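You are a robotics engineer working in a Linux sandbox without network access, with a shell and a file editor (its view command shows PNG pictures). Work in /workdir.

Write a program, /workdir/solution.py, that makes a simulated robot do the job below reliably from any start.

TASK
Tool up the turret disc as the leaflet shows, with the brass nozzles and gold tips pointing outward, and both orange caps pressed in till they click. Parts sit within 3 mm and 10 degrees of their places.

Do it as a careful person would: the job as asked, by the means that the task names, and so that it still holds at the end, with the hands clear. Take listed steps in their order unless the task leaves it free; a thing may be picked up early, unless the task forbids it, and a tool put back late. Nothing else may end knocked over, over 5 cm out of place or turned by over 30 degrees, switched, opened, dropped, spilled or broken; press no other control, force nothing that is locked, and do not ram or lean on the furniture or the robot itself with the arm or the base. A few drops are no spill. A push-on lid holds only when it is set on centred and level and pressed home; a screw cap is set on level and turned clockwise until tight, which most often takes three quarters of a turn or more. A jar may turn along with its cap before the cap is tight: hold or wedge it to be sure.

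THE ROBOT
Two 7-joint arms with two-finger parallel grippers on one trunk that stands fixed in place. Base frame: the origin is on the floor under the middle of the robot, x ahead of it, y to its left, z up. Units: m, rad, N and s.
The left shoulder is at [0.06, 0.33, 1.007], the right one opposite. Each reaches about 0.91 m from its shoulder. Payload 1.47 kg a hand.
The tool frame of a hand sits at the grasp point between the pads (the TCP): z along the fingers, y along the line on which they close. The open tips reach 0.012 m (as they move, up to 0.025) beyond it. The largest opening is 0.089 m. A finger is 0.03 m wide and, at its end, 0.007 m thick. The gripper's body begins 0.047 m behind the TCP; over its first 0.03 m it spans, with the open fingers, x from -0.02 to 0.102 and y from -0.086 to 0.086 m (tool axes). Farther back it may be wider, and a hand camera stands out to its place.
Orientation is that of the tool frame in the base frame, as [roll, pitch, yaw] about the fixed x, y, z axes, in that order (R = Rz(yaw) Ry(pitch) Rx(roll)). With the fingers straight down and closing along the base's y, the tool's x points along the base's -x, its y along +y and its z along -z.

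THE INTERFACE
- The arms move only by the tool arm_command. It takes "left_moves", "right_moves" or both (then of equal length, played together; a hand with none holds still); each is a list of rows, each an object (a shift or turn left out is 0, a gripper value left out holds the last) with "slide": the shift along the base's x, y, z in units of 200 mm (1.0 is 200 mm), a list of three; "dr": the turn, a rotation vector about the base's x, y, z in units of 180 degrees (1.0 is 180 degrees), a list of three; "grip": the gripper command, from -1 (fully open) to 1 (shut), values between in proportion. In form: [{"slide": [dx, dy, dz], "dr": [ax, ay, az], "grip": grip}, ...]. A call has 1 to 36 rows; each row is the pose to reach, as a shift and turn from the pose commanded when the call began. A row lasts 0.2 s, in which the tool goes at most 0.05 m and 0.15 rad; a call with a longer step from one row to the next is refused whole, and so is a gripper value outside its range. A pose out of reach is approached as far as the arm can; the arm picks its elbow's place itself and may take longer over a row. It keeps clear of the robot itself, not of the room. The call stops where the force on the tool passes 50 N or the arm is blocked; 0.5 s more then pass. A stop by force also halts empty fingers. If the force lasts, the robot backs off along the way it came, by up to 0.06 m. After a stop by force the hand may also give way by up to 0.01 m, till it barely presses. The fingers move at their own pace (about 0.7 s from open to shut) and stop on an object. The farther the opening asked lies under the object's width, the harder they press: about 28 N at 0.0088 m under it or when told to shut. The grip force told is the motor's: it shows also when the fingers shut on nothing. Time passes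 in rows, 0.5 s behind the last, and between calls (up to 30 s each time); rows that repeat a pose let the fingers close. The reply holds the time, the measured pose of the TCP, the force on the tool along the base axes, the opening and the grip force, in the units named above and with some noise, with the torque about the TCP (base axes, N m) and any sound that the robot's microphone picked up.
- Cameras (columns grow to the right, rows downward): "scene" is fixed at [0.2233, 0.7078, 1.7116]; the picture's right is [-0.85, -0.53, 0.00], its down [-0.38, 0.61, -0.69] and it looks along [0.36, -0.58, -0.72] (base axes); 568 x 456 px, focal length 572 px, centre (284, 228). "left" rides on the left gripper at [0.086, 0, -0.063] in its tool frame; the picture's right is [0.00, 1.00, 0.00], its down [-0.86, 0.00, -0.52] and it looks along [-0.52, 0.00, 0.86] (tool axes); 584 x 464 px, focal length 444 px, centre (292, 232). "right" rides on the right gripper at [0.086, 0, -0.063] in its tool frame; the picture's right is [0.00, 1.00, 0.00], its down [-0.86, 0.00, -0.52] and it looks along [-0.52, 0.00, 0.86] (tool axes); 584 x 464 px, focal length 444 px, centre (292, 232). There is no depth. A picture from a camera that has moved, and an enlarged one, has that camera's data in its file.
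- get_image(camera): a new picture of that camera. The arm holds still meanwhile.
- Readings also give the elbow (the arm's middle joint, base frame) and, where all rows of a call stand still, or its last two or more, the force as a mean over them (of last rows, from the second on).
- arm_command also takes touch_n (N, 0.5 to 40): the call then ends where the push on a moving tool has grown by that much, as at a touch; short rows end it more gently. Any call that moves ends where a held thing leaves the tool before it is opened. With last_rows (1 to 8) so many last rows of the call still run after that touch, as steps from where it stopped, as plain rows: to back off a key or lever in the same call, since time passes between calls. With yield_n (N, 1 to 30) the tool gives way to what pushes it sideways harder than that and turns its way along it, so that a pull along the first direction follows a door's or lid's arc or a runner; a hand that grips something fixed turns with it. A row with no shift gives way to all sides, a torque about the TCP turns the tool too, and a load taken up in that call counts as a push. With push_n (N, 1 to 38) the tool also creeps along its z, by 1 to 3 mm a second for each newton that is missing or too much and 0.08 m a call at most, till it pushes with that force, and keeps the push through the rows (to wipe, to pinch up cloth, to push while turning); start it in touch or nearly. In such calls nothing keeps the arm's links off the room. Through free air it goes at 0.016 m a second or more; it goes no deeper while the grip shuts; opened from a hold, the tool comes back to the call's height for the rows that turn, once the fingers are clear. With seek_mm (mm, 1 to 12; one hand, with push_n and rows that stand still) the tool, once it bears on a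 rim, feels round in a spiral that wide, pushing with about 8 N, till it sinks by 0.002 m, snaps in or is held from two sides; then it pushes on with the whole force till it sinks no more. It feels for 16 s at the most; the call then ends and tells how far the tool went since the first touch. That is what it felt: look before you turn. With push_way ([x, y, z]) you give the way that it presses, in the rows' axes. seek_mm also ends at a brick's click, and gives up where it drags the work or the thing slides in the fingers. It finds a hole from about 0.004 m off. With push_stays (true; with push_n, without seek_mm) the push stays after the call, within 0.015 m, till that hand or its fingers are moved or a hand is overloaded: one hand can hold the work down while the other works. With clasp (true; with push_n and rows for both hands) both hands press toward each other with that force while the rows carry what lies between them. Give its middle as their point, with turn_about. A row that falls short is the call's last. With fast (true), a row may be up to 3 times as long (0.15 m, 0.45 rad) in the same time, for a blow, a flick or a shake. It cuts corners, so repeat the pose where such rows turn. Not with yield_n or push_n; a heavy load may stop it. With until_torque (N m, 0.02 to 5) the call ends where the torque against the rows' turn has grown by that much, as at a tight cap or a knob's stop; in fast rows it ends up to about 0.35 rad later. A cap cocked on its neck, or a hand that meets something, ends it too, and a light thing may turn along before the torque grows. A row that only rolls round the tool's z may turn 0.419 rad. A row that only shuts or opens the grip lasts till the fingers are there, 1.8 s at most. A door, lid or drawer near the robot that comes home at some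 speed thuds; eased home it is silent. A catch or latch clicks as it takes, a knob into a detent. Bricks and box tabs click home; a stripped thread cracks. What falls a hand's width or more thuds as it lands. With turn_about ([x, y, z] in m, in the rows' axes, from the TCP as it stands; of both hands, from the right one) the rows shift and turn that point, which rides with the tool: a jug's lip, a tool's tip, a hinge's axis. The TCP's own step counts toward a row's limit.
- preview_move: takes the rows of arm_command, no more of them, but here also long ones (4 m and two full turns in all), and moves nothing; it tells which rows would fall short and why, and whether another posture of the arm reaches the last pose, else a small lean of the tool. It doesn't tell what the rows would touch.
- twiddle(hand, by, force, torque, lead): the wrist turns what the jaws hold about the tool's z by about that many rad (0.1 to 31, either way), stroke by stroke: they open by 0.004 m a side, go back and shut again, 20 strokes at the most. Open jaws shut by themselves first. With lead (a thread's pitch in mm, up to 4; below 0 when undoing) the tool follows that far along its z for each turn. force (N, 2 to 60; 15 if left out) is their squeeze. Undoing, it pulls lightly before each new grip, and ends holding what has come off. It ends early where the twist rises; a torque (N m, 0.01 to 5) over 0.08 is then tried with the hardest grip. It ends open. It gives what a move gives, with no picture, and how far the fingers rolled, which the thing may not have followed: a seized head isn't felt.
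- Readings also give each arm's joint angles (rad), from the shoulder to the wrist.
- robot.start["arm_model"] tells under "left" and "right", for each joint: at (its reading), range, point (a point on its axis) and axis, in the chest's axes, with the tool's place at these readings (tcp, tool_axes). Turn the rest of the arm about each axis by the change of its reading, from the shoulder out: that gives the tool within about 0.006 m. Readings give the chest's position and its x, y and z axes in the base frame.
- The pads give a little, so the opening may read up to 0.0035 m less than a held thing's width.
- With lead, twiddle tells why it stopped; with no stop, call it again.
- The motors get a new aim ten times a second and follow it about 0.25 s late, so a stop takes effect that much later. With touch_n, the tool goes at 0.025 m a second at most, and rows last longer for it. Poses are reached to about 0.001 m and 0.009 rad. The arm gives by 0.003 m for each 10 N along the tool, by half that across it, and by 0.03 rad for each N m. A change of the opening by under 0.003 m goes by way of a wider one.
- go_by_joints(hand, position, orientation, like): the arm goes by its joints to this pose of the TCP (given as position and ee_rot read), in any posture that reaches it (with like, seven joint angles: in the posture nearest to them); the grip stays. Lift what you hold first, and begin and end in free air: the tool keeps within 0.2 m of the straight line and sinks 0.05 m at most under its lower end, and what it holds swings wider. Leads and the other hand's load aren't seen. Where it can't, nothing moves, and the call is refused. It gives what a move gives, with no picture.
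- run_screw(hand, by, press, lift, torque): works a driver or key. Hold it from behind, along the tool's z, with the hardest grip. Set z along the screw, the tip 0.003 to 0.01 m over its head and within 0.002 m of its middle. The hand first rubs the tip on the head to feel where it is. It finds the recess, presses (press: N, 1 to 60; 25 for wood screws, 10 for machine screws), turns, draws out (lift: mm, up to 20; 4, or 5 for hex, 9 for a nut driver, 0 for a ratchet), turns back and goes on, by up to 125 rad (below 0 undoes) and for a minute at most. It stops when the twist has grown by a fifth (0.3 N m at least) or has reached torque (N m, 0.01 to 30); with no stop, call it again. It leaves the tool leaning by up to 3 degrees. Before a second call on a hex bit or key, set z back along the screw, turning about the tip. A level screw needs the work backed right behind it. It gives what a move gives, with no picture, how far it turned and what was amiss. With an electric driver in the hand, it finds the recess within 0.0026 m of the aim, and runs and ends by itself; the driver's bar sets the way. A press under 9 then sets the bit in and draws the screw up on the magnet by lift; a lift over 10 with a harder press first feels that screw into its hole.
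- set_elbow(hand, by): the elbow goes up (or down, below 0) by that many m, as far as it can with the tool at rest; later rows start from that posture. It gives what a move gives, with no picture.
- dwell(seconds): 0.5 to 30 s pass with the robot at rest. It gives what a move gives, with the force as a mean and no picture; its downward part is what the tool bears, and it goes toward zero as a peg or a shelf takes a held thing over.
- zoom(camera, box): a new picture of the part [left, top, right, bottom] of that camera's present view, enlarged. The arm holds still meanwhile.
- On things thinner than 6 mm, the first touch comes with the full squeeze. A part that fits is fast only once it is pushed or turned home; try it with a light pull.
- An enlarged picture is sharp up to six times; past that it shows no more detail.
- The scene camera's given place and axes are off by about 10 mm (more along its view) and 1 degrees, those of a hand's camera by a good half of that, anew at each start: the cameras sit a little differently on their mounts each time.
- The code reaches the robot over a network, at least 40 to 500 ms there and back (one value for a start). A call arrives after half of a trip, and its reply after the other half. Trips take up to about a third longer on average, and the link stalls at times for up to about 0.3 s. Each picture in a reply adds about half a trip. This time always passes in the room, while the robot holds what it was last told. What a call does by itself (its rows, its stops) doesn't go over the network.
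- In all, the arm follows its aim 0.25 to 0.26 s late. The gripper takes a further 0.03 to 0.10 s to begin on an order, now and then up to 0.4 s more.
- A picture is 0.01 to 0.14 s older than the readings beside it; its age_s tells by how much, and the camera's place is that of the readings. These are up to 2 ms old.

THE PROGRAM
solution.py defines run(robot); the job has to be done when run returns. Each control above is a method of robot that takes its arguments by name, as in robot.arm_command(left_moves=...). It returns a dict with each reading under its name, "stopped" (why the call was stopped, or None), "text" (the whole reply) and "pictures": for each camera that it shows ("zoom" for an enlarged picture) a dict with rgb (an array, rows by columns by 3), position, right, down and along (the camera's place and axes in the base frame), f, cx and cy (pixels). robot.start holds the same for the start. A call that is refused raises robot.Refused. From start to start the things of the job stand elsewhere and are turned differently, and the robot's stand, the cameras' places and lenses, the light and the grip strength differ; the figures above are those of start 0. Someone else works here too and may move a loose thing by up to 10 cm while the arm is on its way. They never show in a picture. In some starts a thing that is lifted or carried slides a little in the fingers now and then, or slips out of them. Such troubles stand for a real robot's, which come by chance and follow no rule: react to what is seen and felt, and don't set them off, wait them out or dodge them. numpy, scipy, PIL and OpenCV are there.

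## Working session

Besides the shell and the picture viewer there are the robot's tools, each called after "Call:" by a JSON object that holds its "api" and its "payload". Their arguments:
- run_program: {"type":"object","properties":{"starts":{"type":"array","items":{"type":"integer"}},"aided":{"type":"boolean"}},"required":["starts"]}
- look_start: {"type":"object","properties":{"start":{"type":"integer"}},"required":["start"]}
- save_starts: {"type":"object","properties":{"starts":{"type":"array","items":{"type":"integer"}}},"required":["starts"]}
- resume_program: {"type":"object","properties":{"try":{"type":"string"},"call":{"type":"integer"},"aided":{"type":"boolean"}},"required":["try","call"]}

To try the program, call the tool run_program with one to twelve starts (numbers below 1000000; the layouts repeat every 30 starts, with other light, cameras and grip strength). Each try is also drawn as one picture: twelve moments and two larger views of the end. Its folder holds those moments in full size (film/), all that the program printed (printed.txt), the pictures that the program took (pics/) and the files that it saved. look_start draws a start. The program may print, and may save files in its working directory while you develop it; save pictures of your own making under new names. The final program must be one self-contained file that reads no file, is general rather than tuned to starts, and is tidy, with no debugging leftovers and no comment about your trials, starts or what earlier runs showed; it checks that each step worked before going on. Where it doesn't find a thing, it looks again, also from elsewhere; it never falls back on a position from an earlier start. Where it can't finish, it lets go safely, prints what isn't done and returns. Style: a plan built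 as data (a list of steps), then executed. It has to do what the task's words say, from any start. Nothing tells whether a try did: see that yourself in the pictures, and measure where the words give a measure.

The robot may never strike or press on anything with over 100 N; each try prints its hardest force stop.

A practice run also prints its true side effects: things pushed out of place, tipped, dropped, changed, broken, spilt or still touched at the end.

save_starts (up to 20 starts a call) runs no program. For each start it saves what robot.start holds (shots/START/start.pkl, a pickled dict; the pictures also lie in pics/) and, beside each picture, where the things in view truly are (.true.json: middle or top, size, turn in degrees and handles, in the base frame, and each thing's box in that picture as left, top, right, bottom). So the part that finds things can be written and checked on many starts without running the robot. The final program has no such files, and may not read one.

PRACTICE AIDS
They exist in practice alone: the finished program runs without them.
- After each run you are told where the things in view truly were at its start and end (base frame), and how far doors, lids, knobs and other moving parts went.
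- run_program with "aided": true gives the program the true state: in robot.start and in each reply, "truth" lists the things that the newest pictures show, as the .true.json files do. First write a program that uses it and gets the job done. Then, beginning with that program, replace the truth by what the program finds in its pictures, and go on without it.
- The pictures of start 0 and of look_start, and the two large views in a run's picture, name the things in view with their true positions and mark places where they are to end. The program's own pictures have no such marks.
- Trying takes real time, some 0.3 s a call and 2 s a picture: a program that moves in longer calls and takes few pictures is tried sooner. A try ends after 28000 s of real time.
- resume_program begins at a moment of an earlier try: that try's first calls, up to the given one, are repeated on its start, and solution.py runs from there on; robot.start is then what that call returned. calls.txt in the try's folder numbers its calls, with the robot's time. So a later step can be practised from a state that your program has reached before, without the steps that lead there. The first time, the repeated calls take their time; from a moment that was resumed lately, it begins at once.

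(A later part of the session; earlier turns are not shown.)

```bash
cd /workdir && ls -la . src dev runs | head -100 && wc -l src/*.py && cat src/a_head.py
```

```text
.:
total 84
drwxr-xr-x  8 agent agent  4096 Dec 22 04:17 .
drwxr-xr-x 22 root  root   4096 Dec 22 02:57 ..
drwxr-xr-x  2 agent agent  4096 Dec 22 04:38 dev
-rw-r--r--  1 agent agent   775 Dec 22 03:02 mont.py
drwxr-xr-x  2 agent agent  4096 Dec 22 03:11 pics
drwxr-xr-x 26 agent agent  4096 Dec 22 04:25 runs
drwxr-xr-x 22 agent agent  4096 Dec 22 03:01 shots
-rw-r--r--  1 agent agent 48456 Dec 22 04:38 solution.py
drwxr-xr-x  2 agent agent  4096 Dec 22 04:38 src
drwxr-xr-x  3 agent agent  4096 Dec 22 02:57 start0

dev:
total 104
drwxr-xr-x 2 agent agent 4096 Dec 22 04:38 .
drwxr-xr-x 8 agent agent 4096 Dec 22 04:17 ..
-rw-r--r-- 1 agent agent 2265 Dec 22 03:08 base.py
-rw-r--r-- 1 agent agent 1893 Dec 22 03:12 cal1.py
-rw-r--r-- 1 agent agent  796 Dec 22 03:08 e1.py
-rw-r--r-- 1 agent agent 1379 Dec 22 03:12 e2.py
-rw-r--r-- 1 agent agent 1230 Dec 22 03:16 e3.py
-rw-r--r-- 1 agent agent 2030 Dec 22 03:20 e4.py
-rw-r--r-- 1 agent agent 4906 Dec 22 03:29 e5.py
-rw-r--r-- 1 agent agent 5627 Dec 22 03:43 e6.py
-rw-r--r-- 1 agent agent 1410 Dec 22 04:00 e7.py
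-rw-r--r-- 1 agent agent  936 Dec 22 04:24 e8.py
-rw-r--r-- 1 agent agent 1430 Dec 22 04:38 e9.py
-rw-r--r-- 1 agent agent 3032 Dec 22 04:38 harness.py
-rw-r--r-- 1 agent agent 2322 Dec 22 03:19 meas.py
-rw-r--r-- 1 agent agent 1957 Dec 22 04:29 mounts.pkl
-rw-r--r-- 1 agent agent 1924 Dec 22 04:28 off.py
-rw-r--r-- 1 agent agent 1374 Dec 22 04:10 prof.py
-rw-r--r-- 1 agent agent 1148 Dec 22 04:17 t1.py
-rw-r--r-- 1 agent agent  986 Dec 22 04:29 t2.py
-rw-r--r-- 1 agent agent 1906 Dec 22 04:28 t3.py
-rw-r--r-- 1 agent agent  891 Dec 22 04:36 t4.py
-rw-r--r-- 1 agent agent 1777 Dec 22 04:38 t5.py
-rw-r--r-- 1 agent agent 2602 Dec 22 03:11 vis.py

runs:
total 104
drwxr-xr-x 26 agent agent 4096 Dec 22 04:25 .
drwxr-xr-x  8 agent agent 4096 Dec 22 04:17 ..
drwxr-xr-x  4 agent agent 4096 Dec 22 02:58 001_start0
drwxr-xr-x  4 agent agent 4096 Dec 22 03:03 003_start0
drwxr-xr-x  4 agent agent 4096 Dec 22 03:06 004_start0
drwxr-xr-x  4 agent agent 4096 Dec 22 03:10 005_start0
drwxr-xr-x  4 agent agent 4096 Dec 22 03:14 006_start0
drwxr-xr-x  4 agent agent 4096 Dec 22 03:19 007_start0
drwxr-xr-x  4 agent agent 4096 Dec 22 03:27 008_start0
drwxr-xr-x  4 agent agent 4096 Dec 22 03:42 009_start0
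drwxr-xr-x  4 agent agent 4096 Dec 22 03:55 010_start1
drwxr-xr-x  4 agent agent 4096 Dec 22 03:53 010_start2
drwxr-xr-x  4 agent agent 4096 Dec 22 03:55 010_start3
drwxr-xr-x  4 agent agent 4096 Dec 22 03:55 010_start4
drwxr-xr-x  4 agent agent 4096 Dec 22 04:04 011_start0
drwxr-xr-x  4 agent agent 4096 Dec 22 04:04 011_start3
drwxr-xr-x  4 agent agent 4096 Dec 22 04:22 012_start0
drwxr-xr-x  4 agent agent 4096 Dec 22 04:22 012_start1
drwxr-xr-x  4 agent agent 4096 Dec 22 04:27 013_start10
drwxr-xr-x  4 agent agent 4096 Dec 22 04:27 013_start12
drwxr-xr-x  4 agent agent 4096 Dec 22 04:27 013_start14
drwxr-xr-x  4 agent agent 4096 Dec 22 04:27 013_start16
drwxr-xr-x  4 agent agent 4096 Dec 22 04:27 013_start2
drwxr-xr-x  4 agent agent 4096 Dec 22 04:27 013_start4
drwxr-xr-x  4 agent agent 4096 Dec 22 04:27 013_start6
drwxr-xr-x  4 agent agent 4096 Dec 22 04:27 013_start8

src:
total 64
drwxr-xr-x 2 agent agent  4096 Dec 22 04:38 .
drwxr-xr-x 8 agent agent  4096 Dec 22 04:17 ..
-rw-r--r-- 1 agent agent 13018 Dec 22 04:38 a_head.py
-rw-r--r-- 1 agent agent 12346 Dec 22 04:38 b_vision.py
-rw-r--r-- 1 agent agent  6235 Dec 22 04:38 c_arm.py
-rw-r--r-- 1 agent agent 12395 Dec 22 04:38 d_job.py
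  313 src/a_head.py
  245 src/b_vision.py
  127 src/c_arm.py
  268 src/d_job.py
  953 total
"""Tool up the turret disc as the leaflet and the station list show.

The disc and the parts are found in the hand cameras' pictures by matching solid models to
the pictures' edges. Each step of the plan fetches one part, seats it by touch and checks it.
Lengths are in metres; a part's frame has its origin at its foot and x toward its nozzle or tip.
"""
from dataclasses import dataclass, replace
from functools import cache

import cv2
import numpy as np
from scipy import ndimage
from scipy.optimize import least_squares
from scipy.spatial.transform import Rotation

# ------------------------------------------------------------------ the job

STATION_LIST = {
    1: ("round holder", "red sleeve", "spot drill"),
    2: ("square holder", "roughing tool"),
    3: ("cap",),
    4: ("round holder", "yellow sleeve", "twist drill"),
    5: ("square holder", "finishing tool"),
    6: ("round holder", "green sleeve", "reamer"),
    7: ("cap",),
    8: ("square holder", "chamfering tool"),
}
LEAFLET_STAGES = ("holder", "cap", "sleeve", "drill", "turning tool")

# ------------------------------------------------------------------ geometry

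MM = 0.001
UP = np.array([0.0, 0.0, 1.0])


def unit(v):
    return v / np.maximum(np.linalg.norm(v, axis=-1, keepdims=True), 1e-12)


def turn(rotvec):
    return Rotation.from_rotvec(rotvec).as_matrix()


def rotvec(matrix):
    return Rotation.from_matrix(matrix).as_rotvec()


def wrap(angle):
    return (angle + np.pi) % (2 * np.pi) - np.pi


class Pose:
    """A place and a set of axes."""

    def __init__(self, p=(0, 0, 0), R=np.eye(3)):
        self.p, self.R = np.array(p, float), R

    def __matmul__(self, other):
        return Pose(self.p + self.R @ other.p, self.R @ other.R)

    def __add__(self, shift):
        return Pose(self.p + shift, self.R)

    def inverse(self):
        return Pose(-self.R.T @ self.p, self.R.T)

    def outward(self, points):
        return np.asarray(points) @ self.R.T + self.p

    def inward(self, points):
        return (np.asarray(points) - self.p) @ self.R

    def nudged(self, six):
        """Shifted and turned along its own axes."""
        return self @ Pose(six[:3], turn(six[3:]))

    @property
    def yaw(self):
        return np.arctan2(self.R[1, 0], self.R[0, 0])

    @property
    def tilt(self):
        return np.arccos(np.clip(self.R[2, 2], -1, 1))


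def upright(p, yaw=0.0):
    return Pose(p, turn(UP * yaw))


def spaced(a, b, step):
    count = max(1, round(np.linalg.norm(b - a) / step))
    return a + np.outer((np.arange(count) + 0.5) / count, b - a)


class Prism:
    """A convex outline (mm, anticlockwise) drawn out from low to high along the third of its axes."""

    def __init__(self, outline, low, high, colour=None, axes=np.eye(3), step=2.0, drawn=True):
        corners = np.column_stack([outline, np.zeros(len(outline))]) * MM
        ends = np.roll(corners, -1, axis=0)
        low, high, step = low * MM, high * MM, step * MM
        self.colour, self.flat, self.drawn = colour, low == high, drawn
        along = unit(ends - corners)
        sides = np.cross(along, UP)
        edges, faces = [], []
        middle = corners.mean(axis=0)
        for a, b, way, side, before in zip(corners, ends, along, sides, np.roll(sides, 1, axis=0)):
            rim = spaced(a, b, step)
            edges += [(p + UP * high, way, UP, UP if self.flat else side, True) for p in rim]
            faces += [(middle + 0.8 * (p - middle) + UP * high, UP) for p in rim[::2]]
            if not self.flat:
                edges += [(p + UP * low, way, -UP, side, True) for p in rim]
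                edges += [(p, UP, before, side, before @ side < 0.9) for p in spaced(a + UP * low, a + UP * high, step)]
                faces += [(middle + 0.8 * (p - middle) + UP * low, -UP) for p in rim[::2]]
                faces += [(p + UP * z, side) for p in rim[::2] for z in spaced(np.array([low]), np.array([high]), 3 * step)]
        self.points, self.ways, self.first, self.second = (np.array([e[i] for e in edges]) @ axes for i in range(4))
        self.sharp = np.array([e[4] for e in edges])
        self.spots, self.spot_normals = (np.array([f[i] for f in faces]) @ axes for i in range(2))
        skin = np.vstack([self.points, self.spots])
        self.skin = skin[np.unique(np.round(skin / (4 * MM)), axis=0, return_index=True)[1]]
        self.normals = np.vstack([sides, UP, -UP]) @ axes
        self.offsets = np.r_[np.sum(sides * corners, axis=1), high, -low]

    def distance(self, points):
        """How far the points lie outside (a lower bound)."""
        return np.max(points @ self.normals.T - self.offsets, axis=-1)

    def hides(self, points, eye):
        """Whether the prism lies between each point and the eye."""
        outside = points @ self.normals.T - self.offsets + 0.3 * MM
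        rate = (eye - points) @ self.normals.T
        crossing = -outside / np.where(np.abs(rate) < 1e-9, 1e-9, rate)
        enters = np.max(np.where(rate <= -1e-9, crossing, 0), axis=1)
        leaves = np.min(np.where(rate > -1e-9, crossing, 1), axis=1)
        return enters < leaves


class Shape:
    """Prisms joined into one body; flat ones are the rims of holes and markings."""

    def __init__(self, *prisms):
        self.prisms = prisms
        self.solids = [p for p in prisms if not p.flat]
        for name in ("points", "ways", "first", "second", "sharp"):
            setattr(self, name, np.concatenate([getattr(p, name) for p in prisms if p.drawn]))
        self.skin = np.vstack([p.skin for p in self.solids])
        self.middle = (self.skin.min(axis=0) + self.skin.max(axis=0)) / 2
        self.radius = np.linalg.norm(self.skin - self.middle, axis=1).max()

    def distance(self, points):
        return np.min([s.distance(points) for s in self.solids], axis=0)

    def hides(self, points, eye):
        return np.any([s.hides(points, eye) for s in self.solids], axis=0)

    def outline(self, eye):
        """The edge points that face the eye, with their directions."""
        first, second = (np.sum(n * (eye - self.points), axis=1) > 0 for n in (self.first, self.second))
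        shown = (first ^ second) | (self.sharp & first & second)
        return self.points[shown], self.ways[shown]


def circle(radius, x=0.0, y=0.0, corners=32):
    angles = (np.arange(corners) + 0.5) * 2 * np.pi / corners
    radius = radius * 2 / (1 + np.cos(np.pi / corners))
    return np.column_stack([x + radius * np.cos(angles), y + radius * np.sin(angles)])


def box(x0, x1, y0, y1):
    return np.array([[x0, y0], [x1, y0], [x1, y1], [x0, y1]], float)


SIDE_ON = np.array([[1.0, 0, 0], [0, 0, 1], [0, -1, 0]])    # outline in x and z, drawn out along y
FACE_ON = np.array([[0.0, 1, 0], [0, 0, 1], [1, 0, 0]])     # outline in y and z, drawn out along x

# ------------------------------------------------------------------ the things


@dataclass(frozen=True)
class Grip:
    """Where the fingers take a part: their lowest corner is `low` over its foot and `back` behind its axis."""
    width: float
    low: float
    back: float
    heading: float = None       # of the hand against the part's x; None where any will do


@dataclass(frozen=True, eq=False)
class Kind:
    name: str
    stage: str
    shape: Shape
    mark: tuple                 # a colour and the point of the part that shows it from above
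    keyed: bool = False         # whether its turn about its axis matters
    grips: tuple = ()
    racked: tuple = (0, 0)      # in its rack: foot over the table, length hidden
    seated: tuple = (0, 0)      # at its station: foot over the disc, length hidden


def holder(name, body, hole, nozzle, grips):
    shape = Shape(Prism(circle(9.5), 0, 32), Prism(body, 32, 66), Prism(hole, 66, 66),
                  Prism(circle(3.1, nozzle, corners=16), 66, 73, "yellow"))
    return Kind(name, "holder", shape, ("yellow", (nozzle * MM, 0, 0.071)), True, grips, (0.008, 0.032), (-0.032, 0.032))


def sleeve(colour, bore):
    shape = Shape(Prism(circle(10.8), 0, 22), Prism(circle(14), 22, 36, colour), Prism(circle(bore), 36, 36))
    return Kind(f"{colour} sleeve", "sleeve", shape, (colour, (0, 0, 0.033)), False,
                (Grip(0.028, 0.0238, 0.008),), (0.010, 0.022), (0.012, 0.022))


def drill(name, colour, radius, length, low):
    shape = Shape(Prism(circle(radius - 0.2), 0, 46), Prism(circle(radius), 46, 54, colour),
                  Prism(circle(radius - 0.2), 54, length, drawn=False))
    return Kind(name, "drill", shape, (colour, (0, 0, 0.050)), False,
                (Grip(2 * radius * MM, low, 0.008),), (0.008, 0.024), (0.008, 0.040))


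def turning_tool(name, colour, insert):
    head = [[-8, 63], [8, 63], [17, 74.5], [13.5, 81], [-2, 81], [-8, 75]]
    shape = Shape(Prism(box(-8, 8, -8, 8), 0, 64, colour), Prism(np.array(head), -8, 8, colour, SIDE_ON),
                  Prism(np.array(insert), -8.5, 8.5, "yellow", SIDE_ON))
    grips = (Grip(0.016, 0.054, 0.001, np.pi), Grip(0.016, 0.042, 0.022, 0.0))
    return Kind(name, "turning tool", shape, ("yellow", (0.016, 0, 0.080)), True, grips, (0.008, 0.024), (0.008, 0.026))


KINDS = {kind.name: kind for kind in (
    holder("round holder", circle(21.8, corners=48), circle(12), 18, (Grip(0.044, 0.040, 0.010),)),
    holder("square holder", box(-20, 24, -20, 20), box(-9, 9, -9, 9), 19.5,
           (Grip(0.040, 0.040, 0.008, 0.0), Grip(0.040, 0.040, 0.012, np.pi),
            Grip(0.044, 0.040, 0.010, np.pi / 2), Grip(0.044, 0.040, 0.010, -np.pi / 2))),
    Kind("cap", "cap", Shape(Prism(circle(8), 0, 12), Prism(circle(15.7), 12, 15.5, "orange"), Prism(circle(10.8), 15, 28, "orange")),
         ("orange", (0, 0, 0.022)), False, (Grip(0.0215, 0.0172, 0.008),), (0.008, 0.012), (-0.012, 0.012)),
    sleeve("red", 7.3), sleeve("yellow", 8.3), sleeve("green", 9.3),
    drill("spot drill", "red", 6, 75, 0.045), drill("twist drill", "yellow", 7, 105, 0.056), drill("reamer", "green", 8, 90, 0.050),
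    turning_tool("roughing tool", "dark", [[8, 71], [20, 72.5], [21, 84.5], [9, 83]]),
    turning_tool("finishing tool", "silver", [[2, 66], [14.5, 72], [21, 84.5], [9, 78.5]]),
    turning_tool("chamfering tool", "blue", [[9, 72.5], [21, 72.5], [21, 84.5], [9, 84.5]]),
)}

DISC_HEIGHT = 0.056             # its top over the table
BORE_CIRCLE = 0.090
OCTAGON = circle(122.5 * (1 + 1 / np.cos(np.pi / 8)) / 2, corners=8)


def station_angle(station):
    """Stations run clockwise from the arrow."""
    return -(station - 1) * np.pi / 4


def bore_rim(station):
    rim = circle(11.6, BORE_CIRCLE / MM, corners=24)
    rim = rim[rim[:, 0] > BORE_CIRCLE / MM - 9.8]
    return Prism(rim @ turn(UP * station_angle(station))[:2, :2].T, 0, 0, step=4)


DISC = Kind("disc", "", Shape(
    Prism(OCTAGON, -44, 0, step=10, drawn=False), Prism(OCTAGON, 0, 0, step=5),
    Prism(circle(34, corners=48), 2.4, 2.4, step=4),
    Prism(np.array([[10.5, -13.5], [31, 0], [10.5, 13.5]]), 2.8, 2.8),
    *map(bore_rim, STATION_LIST)), ("yellow", (0.015, 0, 0.003)), True)


@dataclass(eq=False)
class Thing:
    """A thing where it was seen; `floor` is the height of the surface that it stands in or lies on."""
    kind: Kind
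    pose: Pose
    floor: float
    score: float = 0.0

    @property
    def middle(self):
        return self.pose.outward(self.kind.shape.middle)

    @property
    def top(self):
        return self.pose.outward(self.kind.shape.skin)[:, 2].max()


def gaps(shape, pose, things, horizon=0.03):
    """The room between a placed shape and each solid of the things near it."""
    skin = pose.outward(shape.skin)
    found = [horizon]
    for thing in things:
        near = skin[np.linalg.norm(skin - thing.middle, axis=1) < thing.kind.shape.radius + horizon]
        for solid in thing.kind.shape.solids if len(near) else ():
            found.append(min(solid.distance(thing.pose.inward(near)).min(),
                             shape.distance(pose.inward(thing.pose.outward(solid.skin))).min(), horizon))
    return np.array(found)


def hand_axes(heading, lean):
    """The tool's axes with the fingers down, the camera toward `heading` and the fingers leaning that way."""
    return turn(UP * heading) @ turn([0, -lean, 0]) @ np.diag([1.0, -1.0, -1.0])


WIDEST = 0.089


def finger_length(gap):
    """How far the fingertips reach beyond the TCP."""
    return 0.025 - 0.013 * (gap / WIDEST) ** 3


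@cache
def hand_shape(gap):
    """Two pads, the links behind them, and the body with the camera, in the tool frame."""
    half, tip = gap / MM / 2, finger_length(gap) / MM
    pad = np.array([[half, tip - 45], [half + 15, tip - 45], [half + 13, tip - 8], [half + 7, tip], [half, tip]])
    link = np.array([[half, -50], [min(half + 52, 86), -50], [half + 16, tip - 45], [half, tip - 45]])
    fingers = [Prism(outline[::side] * [side, 1], -15, 15, axes=FACE_ON, step=4) for outline in (pad, link) for side in (1, -1)]
    return Shape(*fingers, Prism(box(-20, 102, -55, 55), -77, -47, step=8), Prism(box(-45, 110, -60, 60), -200, -77, step=12))
```

```bash
cd /workdir && cat src/b_vision.py
```

```text
# ------------------------------------------------------------------ seeing

def ramp(value, low, high):
    return np.clip((value - low) / (high - low), 0, 1)


def colour_masks(rgb):
    """For each colour of the job, how much each pixel looks like it (0 to 1)."""
    image = cv2.GaussianBlur(rgb.astype(np.float32), (0, 0), 0.8)
    hue, _, value = cv2.split(cv2.cvtColor(image, cv2.COLOR_RGB2HSV))
    purity = (value - image.min(axis=2)) / (value + 12)
    light = value / np.percentile(value, 70)

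    def tone(first, last, fade, least):
        off = np.abs((hue - (first + last) / 2 + 180) % 360 - 180) - (last - first) / 2
        return ramp(off, fade, 0) * ramp(purity, least - 0.2, least)

    blue = tone(190, 240, 15, 0.55)
    return {"red": tone(-15, 20, 10, 0.65), "orange": tone(18, 30, 6, 0.7), "yellow": tone(40, 54, 7, 0.62),
            "green": tone(80, 160, 25, 0.5), "blue": blue,
            "dark": ramp(light, 0.5, 0.3) * (1 - blue), "silver": ramp(light, 0.3, 0.5) * (1 - blue)}


def sample(image, pixels, method=cv2.INTER_LINEAR):
    flat = np.asarray(pixels, np.float32).reshape(-1, 2)
    count = len(flat)
    flat = np.pad(flat, ((0, -count % 1024 + 1024), (0, 0))).reshape(-1, 1024, 2)
    values = cv2.remap(image, flat, None, method)
    return values.reshape((-1,) + image.shape[2:])[:count].reshape(pixels.shape[:-1] + image.shape[2:])


class Camera:
    """A hand camera and how it truly sits against the place that the robot reports."""

    def __init__(self, on_hand):
        self.on_hand, self.mount = on_hand, np.zeros(6)


def reported_pose(picture):
    axes = np.column_stack([picture["right"], picture["down"], picture["along"]])
    return Pose(picture["position"], Rotation.from_matrix(axes).as_matrix())


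class View:
    """One picture of a hand camera."""

    def __init__(self, picture, camera, gap):
        self.camera, self.reported = camera, reported_pose(picture)
        self.hand, self.fingers = self.reported @ camera.on_hand.inverse(), Shape(*hand_shape(round(gap, 3)).solids[:4])
        self.f, self.centre = picture["f"], np.array([picture["cx"], picture["cy"]]) - 0.5
        rgb = np.asarray(picture["rgb"])
        self.size = np.array(rgb.shape[1::-1])
        self.colours = colour_masks(rgb)
        self.image = cv2.GaussianBlur(16 * np.sqrt(rgb.astype(np.float32) + 8), (0, 0), 0.8)
        dx, dy = (cv2.Sobel(self.image, cv2.CV_32F, *order) / 8 for order in ((1, 0), (0, 1)))
        xx, yy, xy = (np.mean(a * b, axis=2) for a, b in ((dx, dx), (dy, dy), (dx, dy)))
        self.grain = np.dstack([xx - yy, 2 * xy]) / (xx + yy + 3.0 ** 2)[..., None]

    @property
    def eye(self):
        return self.reported.nudged(self.camera.mount)

    def pixels(self, points):
        seen = self.eye.inward(points)
        return seen[..., :2] / np.maximum(seen[..., 2:], 1e-3) * self.f + self.centre

    def frames(self, points, margin=4):
        pixels = self.pixels(points)
        return np.all((pixels > margin) & (pixels < self.size - 1 - margin), axis=-1)

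    def shows(self, points, things):
        """Whether the points are in the picture and hidden by neither the things nor the fingers."""
        eye = self.eye.p
        shown = self.frames(points)
        for shape, pose in [(self.fingers, self.hand)] + [(t.kind.shape, t.pose) for t in things]:
            way, middle = unit(points - eye), pose.outward(shape.middle) - eye
            near = shown & (np.linalg.norm(np.cross(way, middle), axis=1) < shape.radius)
            if near.any():
                shown[near] = ~shape.hides(pose.inward(points[near]), pose.inward(eye))
        return shown

    def outline(self, thing, others=()):
        """The thing's edge points in view (its own frame), their pixels and the edges' normals there."""
        points, ways = thing.kind.shape.outline(thing.pose.inward(self.eye.p))
        world = thing.pose.outward(points)
        shown = (world[:, 2] > thing.floor - MM) & self.shows(world, [thing, *others])
        pixels = self.pixels(world[shown])
        along = self.pixels(thing.pose.outward(points[shown] + MM * ways[shown])) - pixels
        length = np.linalg.norm(along, axis=1)
        long_enough = length > 0.3 * np.max(length, initial=0)
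        return points[shown][long_enough], pixels[long_enough], unit(along[long_enough])[:, ::-1] * [1, -1]

    def edges(self, pixels, normals, reach):
        """Where the picture's edges lie within `reach` pixels of these, and which of them are clear."""
        steps = np.arange(-reach - 1, reach + 1.01, 0.25)
        line = pixels[:, None] + normals[:, None] * steps[:, None]
        beside = (normals[:, ::-1] * [1, -1])[:, None]
        profile = sum(sample(self.image, line + k * beside, cv2.INTER_CUBIC) for k in (-1, 0, 1)) / 3
        slope, steps = np.linalg.norm(profile[:, 4:] - profile[:, :-4], axis=2) / np.sqrt(3), steps[2:-2]
        peak = (slope[:, 1:-1] >= slope[:, :-2]) & (slope[:, 1:-1] >= slope[:, 2:])
        best = 1 + np.argmax(peak * np.sqrt(slope[:, 1:-1]) * np.exp(-(steps[1:-1] / reach) ** 2), axis=1)
        a, b, c = (slope[np.arange(len(best)), best + k] for k in (-1, 0, 1))
        offset = steps[best] + 0.25 * np.clip(0.5 * (a - c) / np.minimum(a - 2 * b + c, -1e-6), -1, 1)
        return pixels + normals * offset[:, None], (b > 2.5) & (np.abs(offset) < reach)


def edge_match(thing, views, others=(), shifts=np.zeros((1, 3))):
    """How well the pictures' edges follow the thing's outline, for each shift of it (1 at best)."""
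    total, count = np.zeros(len(shifts)), 0
    for view in views:
        points, _, normals = view.outline(thing, others)
        grain = sample(view.grain, view.pixels(thing.pose.outward(points) + shifts[:, None]))
        across = np.column_stack([normals[:, 0] ** 2 - normals[:, 1] ** 2, 2 * normals[:, 0] * normals[:, 1]])
        total, count = total + np.sum(grain * across, axis=(1, 2)), count + len(points)
    return total / max(count, 20)


def colour_match(thing, views, others=()):
    """How well the least matching of the thing's colours is borne out (1 at best)."""
    seen = {}
    for prism in (p for p in thing.kind.shape.prisms if p.colour):
        spots, normals = thing.pose.outward(prism.spots), prism.spot_normals @ thing.pose.R.T
        for view in views:
            facing = np.sum(normals * unit(view.eye.p - spots), axis=1) > 0.25
            shown = facing & (spots[:, 2] > thing.floor + MM) & view.shows(spots, [thing, *others])
            seen.setdefault(prism.colour, []).extend(sample(view.colours[prism.colour], view.pixels(spots[shown])))
    return min((np.mean(values) for values in seen.values() if len(values) > 3), default=1.0)


def rated(thing, views, others=()):
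    colour = ramp(colour_match(thing, views, others), 0.0, 0.4)
    return replace(thing, score=float(edge_match(thing, views, others)[0] * colour))


X, Y, Z, ROLL, PITCH, YAW = np.eye(6)
SURE = 0.4                      # the score from which a match counts


def edge_pairs(thing, view, others, reach):
    """The thing's outline points, each with the picture's edge next to it."""
    points, pixels, normals = view.outline(thing, others)
    edges, clear = view.edges(pixels, normals, reach)
    return view, points[clear], edges[clear], normals[clear]


def adjusted(thing, pairs, freedoms, slack, cameras=()):
    """The thing moved along `freedoms` to bring the pairs together; the cameras' mounts are solved with it."""
    freedoms = np.array(freedoms)

    def misfit(values):
        move, mounts = values[:len(freedoms)] @ freedoms, values[len(freedoms):].reshape(-1, 6)
        for camera, mount in zip(cameras, mounts):
            camera.mount = mount
        pose = thing.pose.nudged(move)
        off = [np.sum((view.pixels(pose.outward(points)) - edges) * normals, axis=1) for view, points, edges, normals in pairs]
        return np.concatenate(off + [np.ravel([move, *mounts]) / 0.05])

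    first = np.concatenate([np.zeros(len(freedoms))] + [camera.mount for camera in cameras])
    values = least_squares(misfit, first, loss="cauchy", f_scale=slack, x_scale=MM, max_nfev=20).x
    misfit(values)
    return replace(thing, pose=thing.pose.nudged(values[:len(freedoms)] @ freedoms))


def fitted(thing, views, freedoms, others=(), reaches=(4, 2.5, 2)):
    """The thing moved along `freedoms` till its outline lies on the pictures' edges."""
    for reach in reaches:
        thing = adjusted(thing, [edge_pairs(thing, view, others, reach) for view in views], freedoms, reach / 6)
    return rated(thing, views, others)


def calibrated(disc, views):
    """The disc's place, solved together with the mounts of the cameras that took the views."""
    pairs = []
    shifts = grid(30 * MM, 1.5 * MM).reshape(-1, 3)
    for view in views:
        alone = replace(disc, pose=disc.pose + shifts[edge_match(disc, [view], (), shifts).argmax()], floor=disc.floor - 0.02)
        alone = fitted(alone, [view], np.eye(6), reaches=(12, 8, 4, 2))
        if alone.score > SURE:
            pairs.append(edge_pairs(alone, view, (), 2))
    cameras = list(dict.fromkeys(view.camera for view in views))
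    for slack in (20, 2, 0.3):
        disc = adjusted(disc, pairs, (X, Y, Z, YAW), slack, cameras)
    return rated(replace(disc, floor=disc.pose.p[2] - 0.01), views)


def grid(half, step):
    steps = np.arange(-half, half + step / 2, step)
    return np.stack(np.meshgrid(steps, steps, [0.0], indexing="ij"), axis=-1)[:, :, 0]


def colour_spots(views, colour, heights, centre, count):
    """The points at these heights where the views agree on seeing the colour, best first."""
    plane = grid(0.2, 2 * MM) + centre * [1, 1, 0]
    layers = []
    for height in heights:
        points = plane + UP * height
        seen = [sample(view.colours[colour], view.pixels(points)) for view in views]
        agreed = np.sum(seen, axis=0) - np.max(seen, axis=0)
        layers.append(cv2.GaussianBlur(agreed, (0, 0), 2.5) - cv2.GaussianBlur(agreed, (0, 0), 12))
    layers = np.array(layers)
    peaks = np.argwhere((layers == ndimage.maximum_filter(layers, (5, 13, 13))) & (layers > 0.02))
    peaks = sorted(peaks, key=lambda index: -layers[tuple(index)])[:count]
    return [plane[row, column] + UP * heights[layer] for layer, row, column in peaks]


def standing_at(kind, spot, foot, floor, views, others=(), turns=24):
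    """The best match for a thing of this kind that stands with its mark near the spot."""
    shifts = grid(6 * MM if kind.keyed else 12 * MM, 2 * MM).reshape(-1, 3)
    best = None
    for yaw in np.arange(turns) * 2 * np.pi / turns if kind.keyed else [0.0]:
        pose = upright([*spot[:2], foot], yaw)
        thing = Thing(kind, pose + pose.R @ kind.mark[1] * [-1, -1, 0], floor)
        scores = edge_match(thing, views, others, shifts)
        if best is None or scores.max() > best.score:
            best = replace(thing, pose=thing.pose + shifts[scores.argmax()], score=scores.max())
    return best


def find_disc(views, centre):
    """The disc, found by its yellow arrow at whatever height."""
    spots = colour_spots(views, "yellow", centre[2] + np.arange(-0.2, 0.2, 0.008), centre, 6)
    guesses = [standing_at(DISC, spot, spot[2], spot[2] - 0.01, views[:2], turns=72) for spot in spots]
    discs = [fitted(guess, views, (X, Y, Z, YAW), reaches=(10, 6, 4)) for guess in guesses]
    return max(discs, key=lambda disc: disc.score, default=None)


def find_racked(kinds, views, centre, table):
    """The parts of these kinds that stand in racks; each spot goes to the kind that matches it best."""
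    matches = []
    for kind in kinds:
        foot = table + kind.racked[0]
        colour, mark = kind.mark
        for spot in colour_spots(views, colour, [foot + mark[2]], centre, 12):
            if sum(view.shows(spot[None], ())[0] for view in views) < len(views) - 1:
                continue
            guess = standing_at(kind, spot, foot, foot + kind.racked[1], views)
            if guess.score > SURE / 2:
                matches.append(fitted(guess, views, (X, Y, YAW) if kind.keyed else (X, Y)))
    found = []
    for match in sorted(matches, key=lambda thing: -thing.score):
        if match.score > SURE and all(np.linalg.norm((match.middle - other.middle)[:2]) > 0.025 for other in found):
            found.append(match)
    return found
```

```bash
cd /workdir && cat src/c_arm.py && cat dev/harness.py dev/e9.py
```

```text
# ------------------------------------------------------------------ moving

FULL_STRETCH = 0.636            # from the shoulder to the wrist's bend, a little short of the limit
FULL_ROLL = np.radians(174)


class Stance(Pose):
    """A pose of the hand whose fingers close level: a place, an unwrapped heading and a lean."""

    def __init__(self, p, heading, lean):
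        super().__init__(p, hand_axes(heading, lean))
        self.heading, self.lean = heading, lean

    def __add__(self, shift):
        return Stance(self.p + shift, self.heading, self.lean)

    def at_height(self, z):
        return self + UP * (z - self.p[2])

    def toward(self, goal, share):
        return Stance(*(a + share * (b - a) for a, b in ((self.p, goal.p), (self.heading, goal.heading), (self.lean, goal.lean))))


def between(start, goal, step=0.03, eased=True):
    """The stances of a straight move, one for each row."""
    swing = np.hypot(goal.heading - start.heading, goal.lean - start.lean)
    rows = max(np.linalg.norm(goal.p - start.p) / step, swing / 0.09)
    shares = np.linspace(0, 1, int(rows) + (3 if eased else 2))[1:]
    return [start.toward(goal, s * s * (3 - 2 * s) if eased else s) for s in shares]


class Arm:
    """One arm: its latest readings, the stance that it is told to hold and its camera."""

    def __init__(self, robot, side):
        self.robot, self.side, self.sign = robot, side, 1 if side == "left" else -1
        start = robot.start
        self.shoulder = np.array(start["chest position"]) + np.array([0.06, 0.33 * self.sign, 0]) @ np.array(start["chest axes"])
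        self.read(start)
        self.camera = Camera(self.pose.inverse() @ reported_pose(start["pictures"][side]))
        self.rest = Stance(self.shoulder + [0.44, 0.05 * self.sign, 0.045], 0.0, np.radians(20))
        self.stance = self.aim = None
        self.moves_since_contact = 0

    def read(self, reply):
        axes = Rotation.from_euler("xyz", reply[f"{self.side}_ee_rot"]).as_matrix()
        self.pose = Pose(reply[f"{self.side}_position"], axes)
        self.gap, self.force = reply[f"{self.side}_finger_gap"], np.array(reply[f"{self.side}_force"])
        self.stopped, self.heard = reply["stopped"] or "", str(reply.get("heard") or "")

    def bearing(self, point):
        return np.arctan2(*(point - self.shoulder)[1::-1])

    def stretch(self, pose):
        fingers = pose.R[:, 2]
        home = self.shoulder - (pose.p - 0.247 * fingers)
        return np.linalg.norm(home - 0.076 * unit(home - fingers * (home @ fingers)))

    def roll(self, stance):
        return stance.heading - self.bearing(stance.p - 0.247 * stance.R[:, 2])

    def stance_of(self, pose):
        """The nearest stance, with its heading on the side that the wrist can roll to."""
        heading = np.arctan2(pose.R[0, 1], -pose.R[1, 1])
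        level = turn(UP * -heading) @ pose.R[:, 0]
        ahead = self.bearing(pose.p - 0.247 * pose.R[:, 2])
        return Stance(pose.p, ahead + wrap(heading - ahead), np.arctan2(level[2], level[0]))

    def within_reach(self, stance):
        """The stance, drawn toward the shoulder as far as the arm's length asks."""
        while self.stretch(stance) > FULL_STRETCH and np.linalg.norm((stance.p - self.shoulder)[:2]) > 0.3:
            stance = stance + 2 * MM * unit((self.shoulder - stance.p) * [1, 1, 0])
        return stance

    def viewpoint(self, target, heading, lean, distance):
        """The stance from which the camera looks at the target."""
        camera = Pose(R=hand_axes(heading, lean)) @ self.camera.on_hand
        return self.within_reach(Stance(target - distance * camera.R[:, 2] - camera.p, heading, lean))

    def take_rest_posture(self):
        orientation = Rotation.from_matrix(self.rest.R).as_euler("xyz")
        self.read(self.robot.go_by_joints(hand=self.side, position=self.rest.p.tolist(), orientation=orientation.tolist(),
                                          like=[0, -0.2, 0, 1.9, 0, 1.0, 0]))
        self.stance = self.aim = self.rest
        self.moves_since_contact = 8

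    def command(self, stances, opening=None, **options):
        """One call of rows. Rows count from the pose last commanded, so that is kept track of as `aim`."""
        rows = [{"slide": ((s.p - self.aim.p) / 0.2).tolist(), "dr": (rotvec(s.R @ self.aim.R.T) / np.pi).tolist()} for s in stances]
        if opening is not None:
            rows[0]["grip"] = float(np.clip(1 - 2 * opening / WIDEST, -1, 1))
        self.read(self.robot.arm_command(**{f"{self.side}_moves": rows}, **options))
        self.stance = self.aim = stances[-1]
        if "as much as was asked" in self.stopped:
            self.stance = self.aim = self.stance.at_height(self.pose.p[2])
        elif self.stopped or "push_n" in options:
            self.stance = self.aim = self.stance_of(self.pose)
            self.moves_since_contact = 0

    def follow(self, stances, opening=None):
        """Runs through the stances in free air and tells whether it got there."""
        stances = stances + stances[-1:]
        for first in range(0, len(stances), 24):
            self.command(stances[first:first + 24], opening)
            if self.stopped:
                return False
        self.moves_since_contact += 1
        share = 1 / (1 + min(self.moves_since_contact, 8))
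        off, twist = self.pose.p - self.aim.p, rotvec(self.pose.R @ self.aim.R.T)
        self.aim = Pose(self.aim.p + share * np.clip(off, -2 * MM, 2 * MM), turn(share * np.clip(twist, -0.01, 0.01)) @ self.aim.R)
        return np.linalg.norm(off) < 6 * MM and np.linalg.norm(twist) < 0.05

    def move(self, goal, step=0.03, opening=None):
        return self.follow(between(self.stance, goal, step), opening)

    def feel_down(self, z, newtons, step=4 * MM):
        """Goes straight down to this height, and tells whether it touched something on the way."""
        self.command(between(self.stance, self.stance.at_height(z), step, eased=False), touch_n=newtons)
        return bool(self.stopped)

    def open_to(self, opening):
        self.command([self.stance] * 2, opening)

    def look(self):
        return View(self.robot.get_image(camera=self.side)["pictures"][self.side], self.camera, self.gap)


import pickle as _pk
class _Spy:
    def __init__(s,robot):
        s._r=robot; s.start=robot.start; s.Refused=robot.Refused; s.n=0; s.last=robot.start; s.truth=None
        s.pf=open('pics.pkl','wb'); s.lf=open('log.txt','w'); s.tag=''; s.calls=0
    def log(s,*a): print(*a,file=s.lf,flush=True)
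    def __getattr__(s,name):
        f=getattr(s._r,name)
        def g(**k):
            r=f(**k); s.calls+=1
            if 'time' in r and 'left_position' in r:
                s.last=r; side='left' if 'left_moves' in k else 'right' if 'right_moves' in k else k.get('hand','left')
                o={a:b for a,b in k.items() if not a.endswith('_moves') and a not in('position','orientation','like','hand')}
                s.log('  #%d %.1f %s %s n=%d %s p %s F %s gap %.4f q %s'%(s.calls,r['time'],name[:6],side[0],len(k.get(side+'_moves',[])),o or '',r[side+'_position'],r[side+'_force'],r[side+'_finger_gap'],r[side+'_joint angles'][3:]),(r['stopped'] or '')[:70],r.get('heard') or '')
            for key,p in (r.get('pictures') or {}).items():
                cam=k.get('camera',key)
                s.truth=r.get('truth')
                _pk.dump(dict(p,side=cam,truth=s.truth,gap=s.last.get(cam+'_finger_gap'),name='%03d_%s'%(s.n,s.tag),call=s.calls),s.pf); s.pf.flush()
                s.log('  #%d pic %03d %s'%(s.calls,s.n,cam)); s.n+=1
            return r
        return g
np.set_printoptions(precision=4,suppress=True,linewidth=200)
def desc(t): return '%s p %s yaw %.1f tilt %.1f s %.2f'%(t.kind.name,t.pose.p,np.degrees(t.pose.yaw),np.degrees(t.pose.tilt),t.score)
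SPY=None
def note(tag,*a):
    out=[]
    if len(a)==2 and isinstance(a[0],Thing):
        d=a[1].pose.inverse()@a[0].pose
        out=['d',((a[0].pose.p-a[1].pose.p)*1e3).round(1),'rot',np.degrees(a[1].pose.R@rotvec(d.R)).round(1),'s %.2f'%a[0].score]
        if SPY and SPY.truth and tag!='in hand':
            T=[t for t in SPY.truth if np.linalg.norm(np.array(t['centre'])-a[1].middle)<0.02]
            if T: t=T[0]; out+=['TRUE',((np.array(t['centre'])-a[1].middle)*1e3).round(1),t['yaw'],t['tilt']]
        if SPY and SPY.truth and tag=='in hand' and SPY.hand is not None:
            m=SPY.hand@a[1].pose; m=m.outward(a[1].kind.shape.middle-[0,0,0.0035*(a[1].kind.stage=='holder')])
            T=sorted([t for t in SPY.truth if np.linalg.norm(np.array(t['centre'])-m)<0.03],key=lambda t:np.linalg.norm(np.array(t['centre'])-m))
            if T: t=T[0]; out+=['TRUE',(SPY.hand.R.T@(np.array(t['centre'])-m)*1e3).round(1),t['yaw'],t['tilt']]
    elif tag=='errand':
        e=a[1]; out=['=====',a[0],e.arm.side,e.part.pose.p,'cost %.2f'%e.cost,'head',np.degrees([e.take.heading,e.put.heading,e.take.lean]).round(0),'stretch %.3f %.3f'%(e.arm.stretch(e.take),e.arm.stretch(e.put))]
    else: out=[(x*1e3).round(1) if isinstance(x,np.ndarray) else desc(x) if isinstance(x,Thing) else x for x in a]
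    (SPY.log if SPY else print)(tag,*out)
_look=Arm.look
def _look2(s):
    v=_look(s)
    if SPY: SPY.hand=v.hand
    return v
Arm.look=_look2
def run(robot):
    global SPY
    robot=SPY=_Spy(robot); job=Job(robot); plan=make_plan()
    for a in job.arms: a.take_rest_posture()
    job.find_the_disc(); job.calibrate(); job.find_the_parts(plan)
    note('disc',job.disc); _pk.dump({a.side:(a.camera.on_hand.p,a.camera.on_hand.R,a.camera.mount) for a in job.arms},open('cams.pkl','wb'))
    for t in job.loose: note('found',t)
    stage=None; bad=set()
    for step in plan:
        if step.station in bad: continue
        if step.kind.stage!=stage:
            stage=step.kind.stage
            for a in job.arms:
                if stage in('holder','turning tool'):
                    job.go_round(a,a.rest,None,None); a.take_rest_posture()
        robot.tag=step.kind.name.replace(' ','_')+str(step.station)
        try: job.carry_out(step)
        except Retry as e:
            print(step,e); note('RETRY',step,e); bad.add(step.station); robot.dwell(seconds=1.5)
            a=min(job.arms,key=lambda a:-np.linalg.norm(a.stance.p-a.rest.p)); p=a.stance.p.copy(); p[2]=0.78; robot.tag='lost'
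            job.look_round(a,p,RACK_VIEWS); note('truth',[(t['name'],t['centre'],t['yaw'],t['tilt']) for t in robot.truth or [] if t['tilt']>3])
        except GiveUp as e:
            print(step,e); note('GIVEUP',step,e); return
    robot.tag='end'; job.look_round(job.arms[1],job.disc.pose.p+[0,0,0.04],RACK_VIEWS)
    job.go_round(job.arms[1],job.arms[1].rest,None,None)
```

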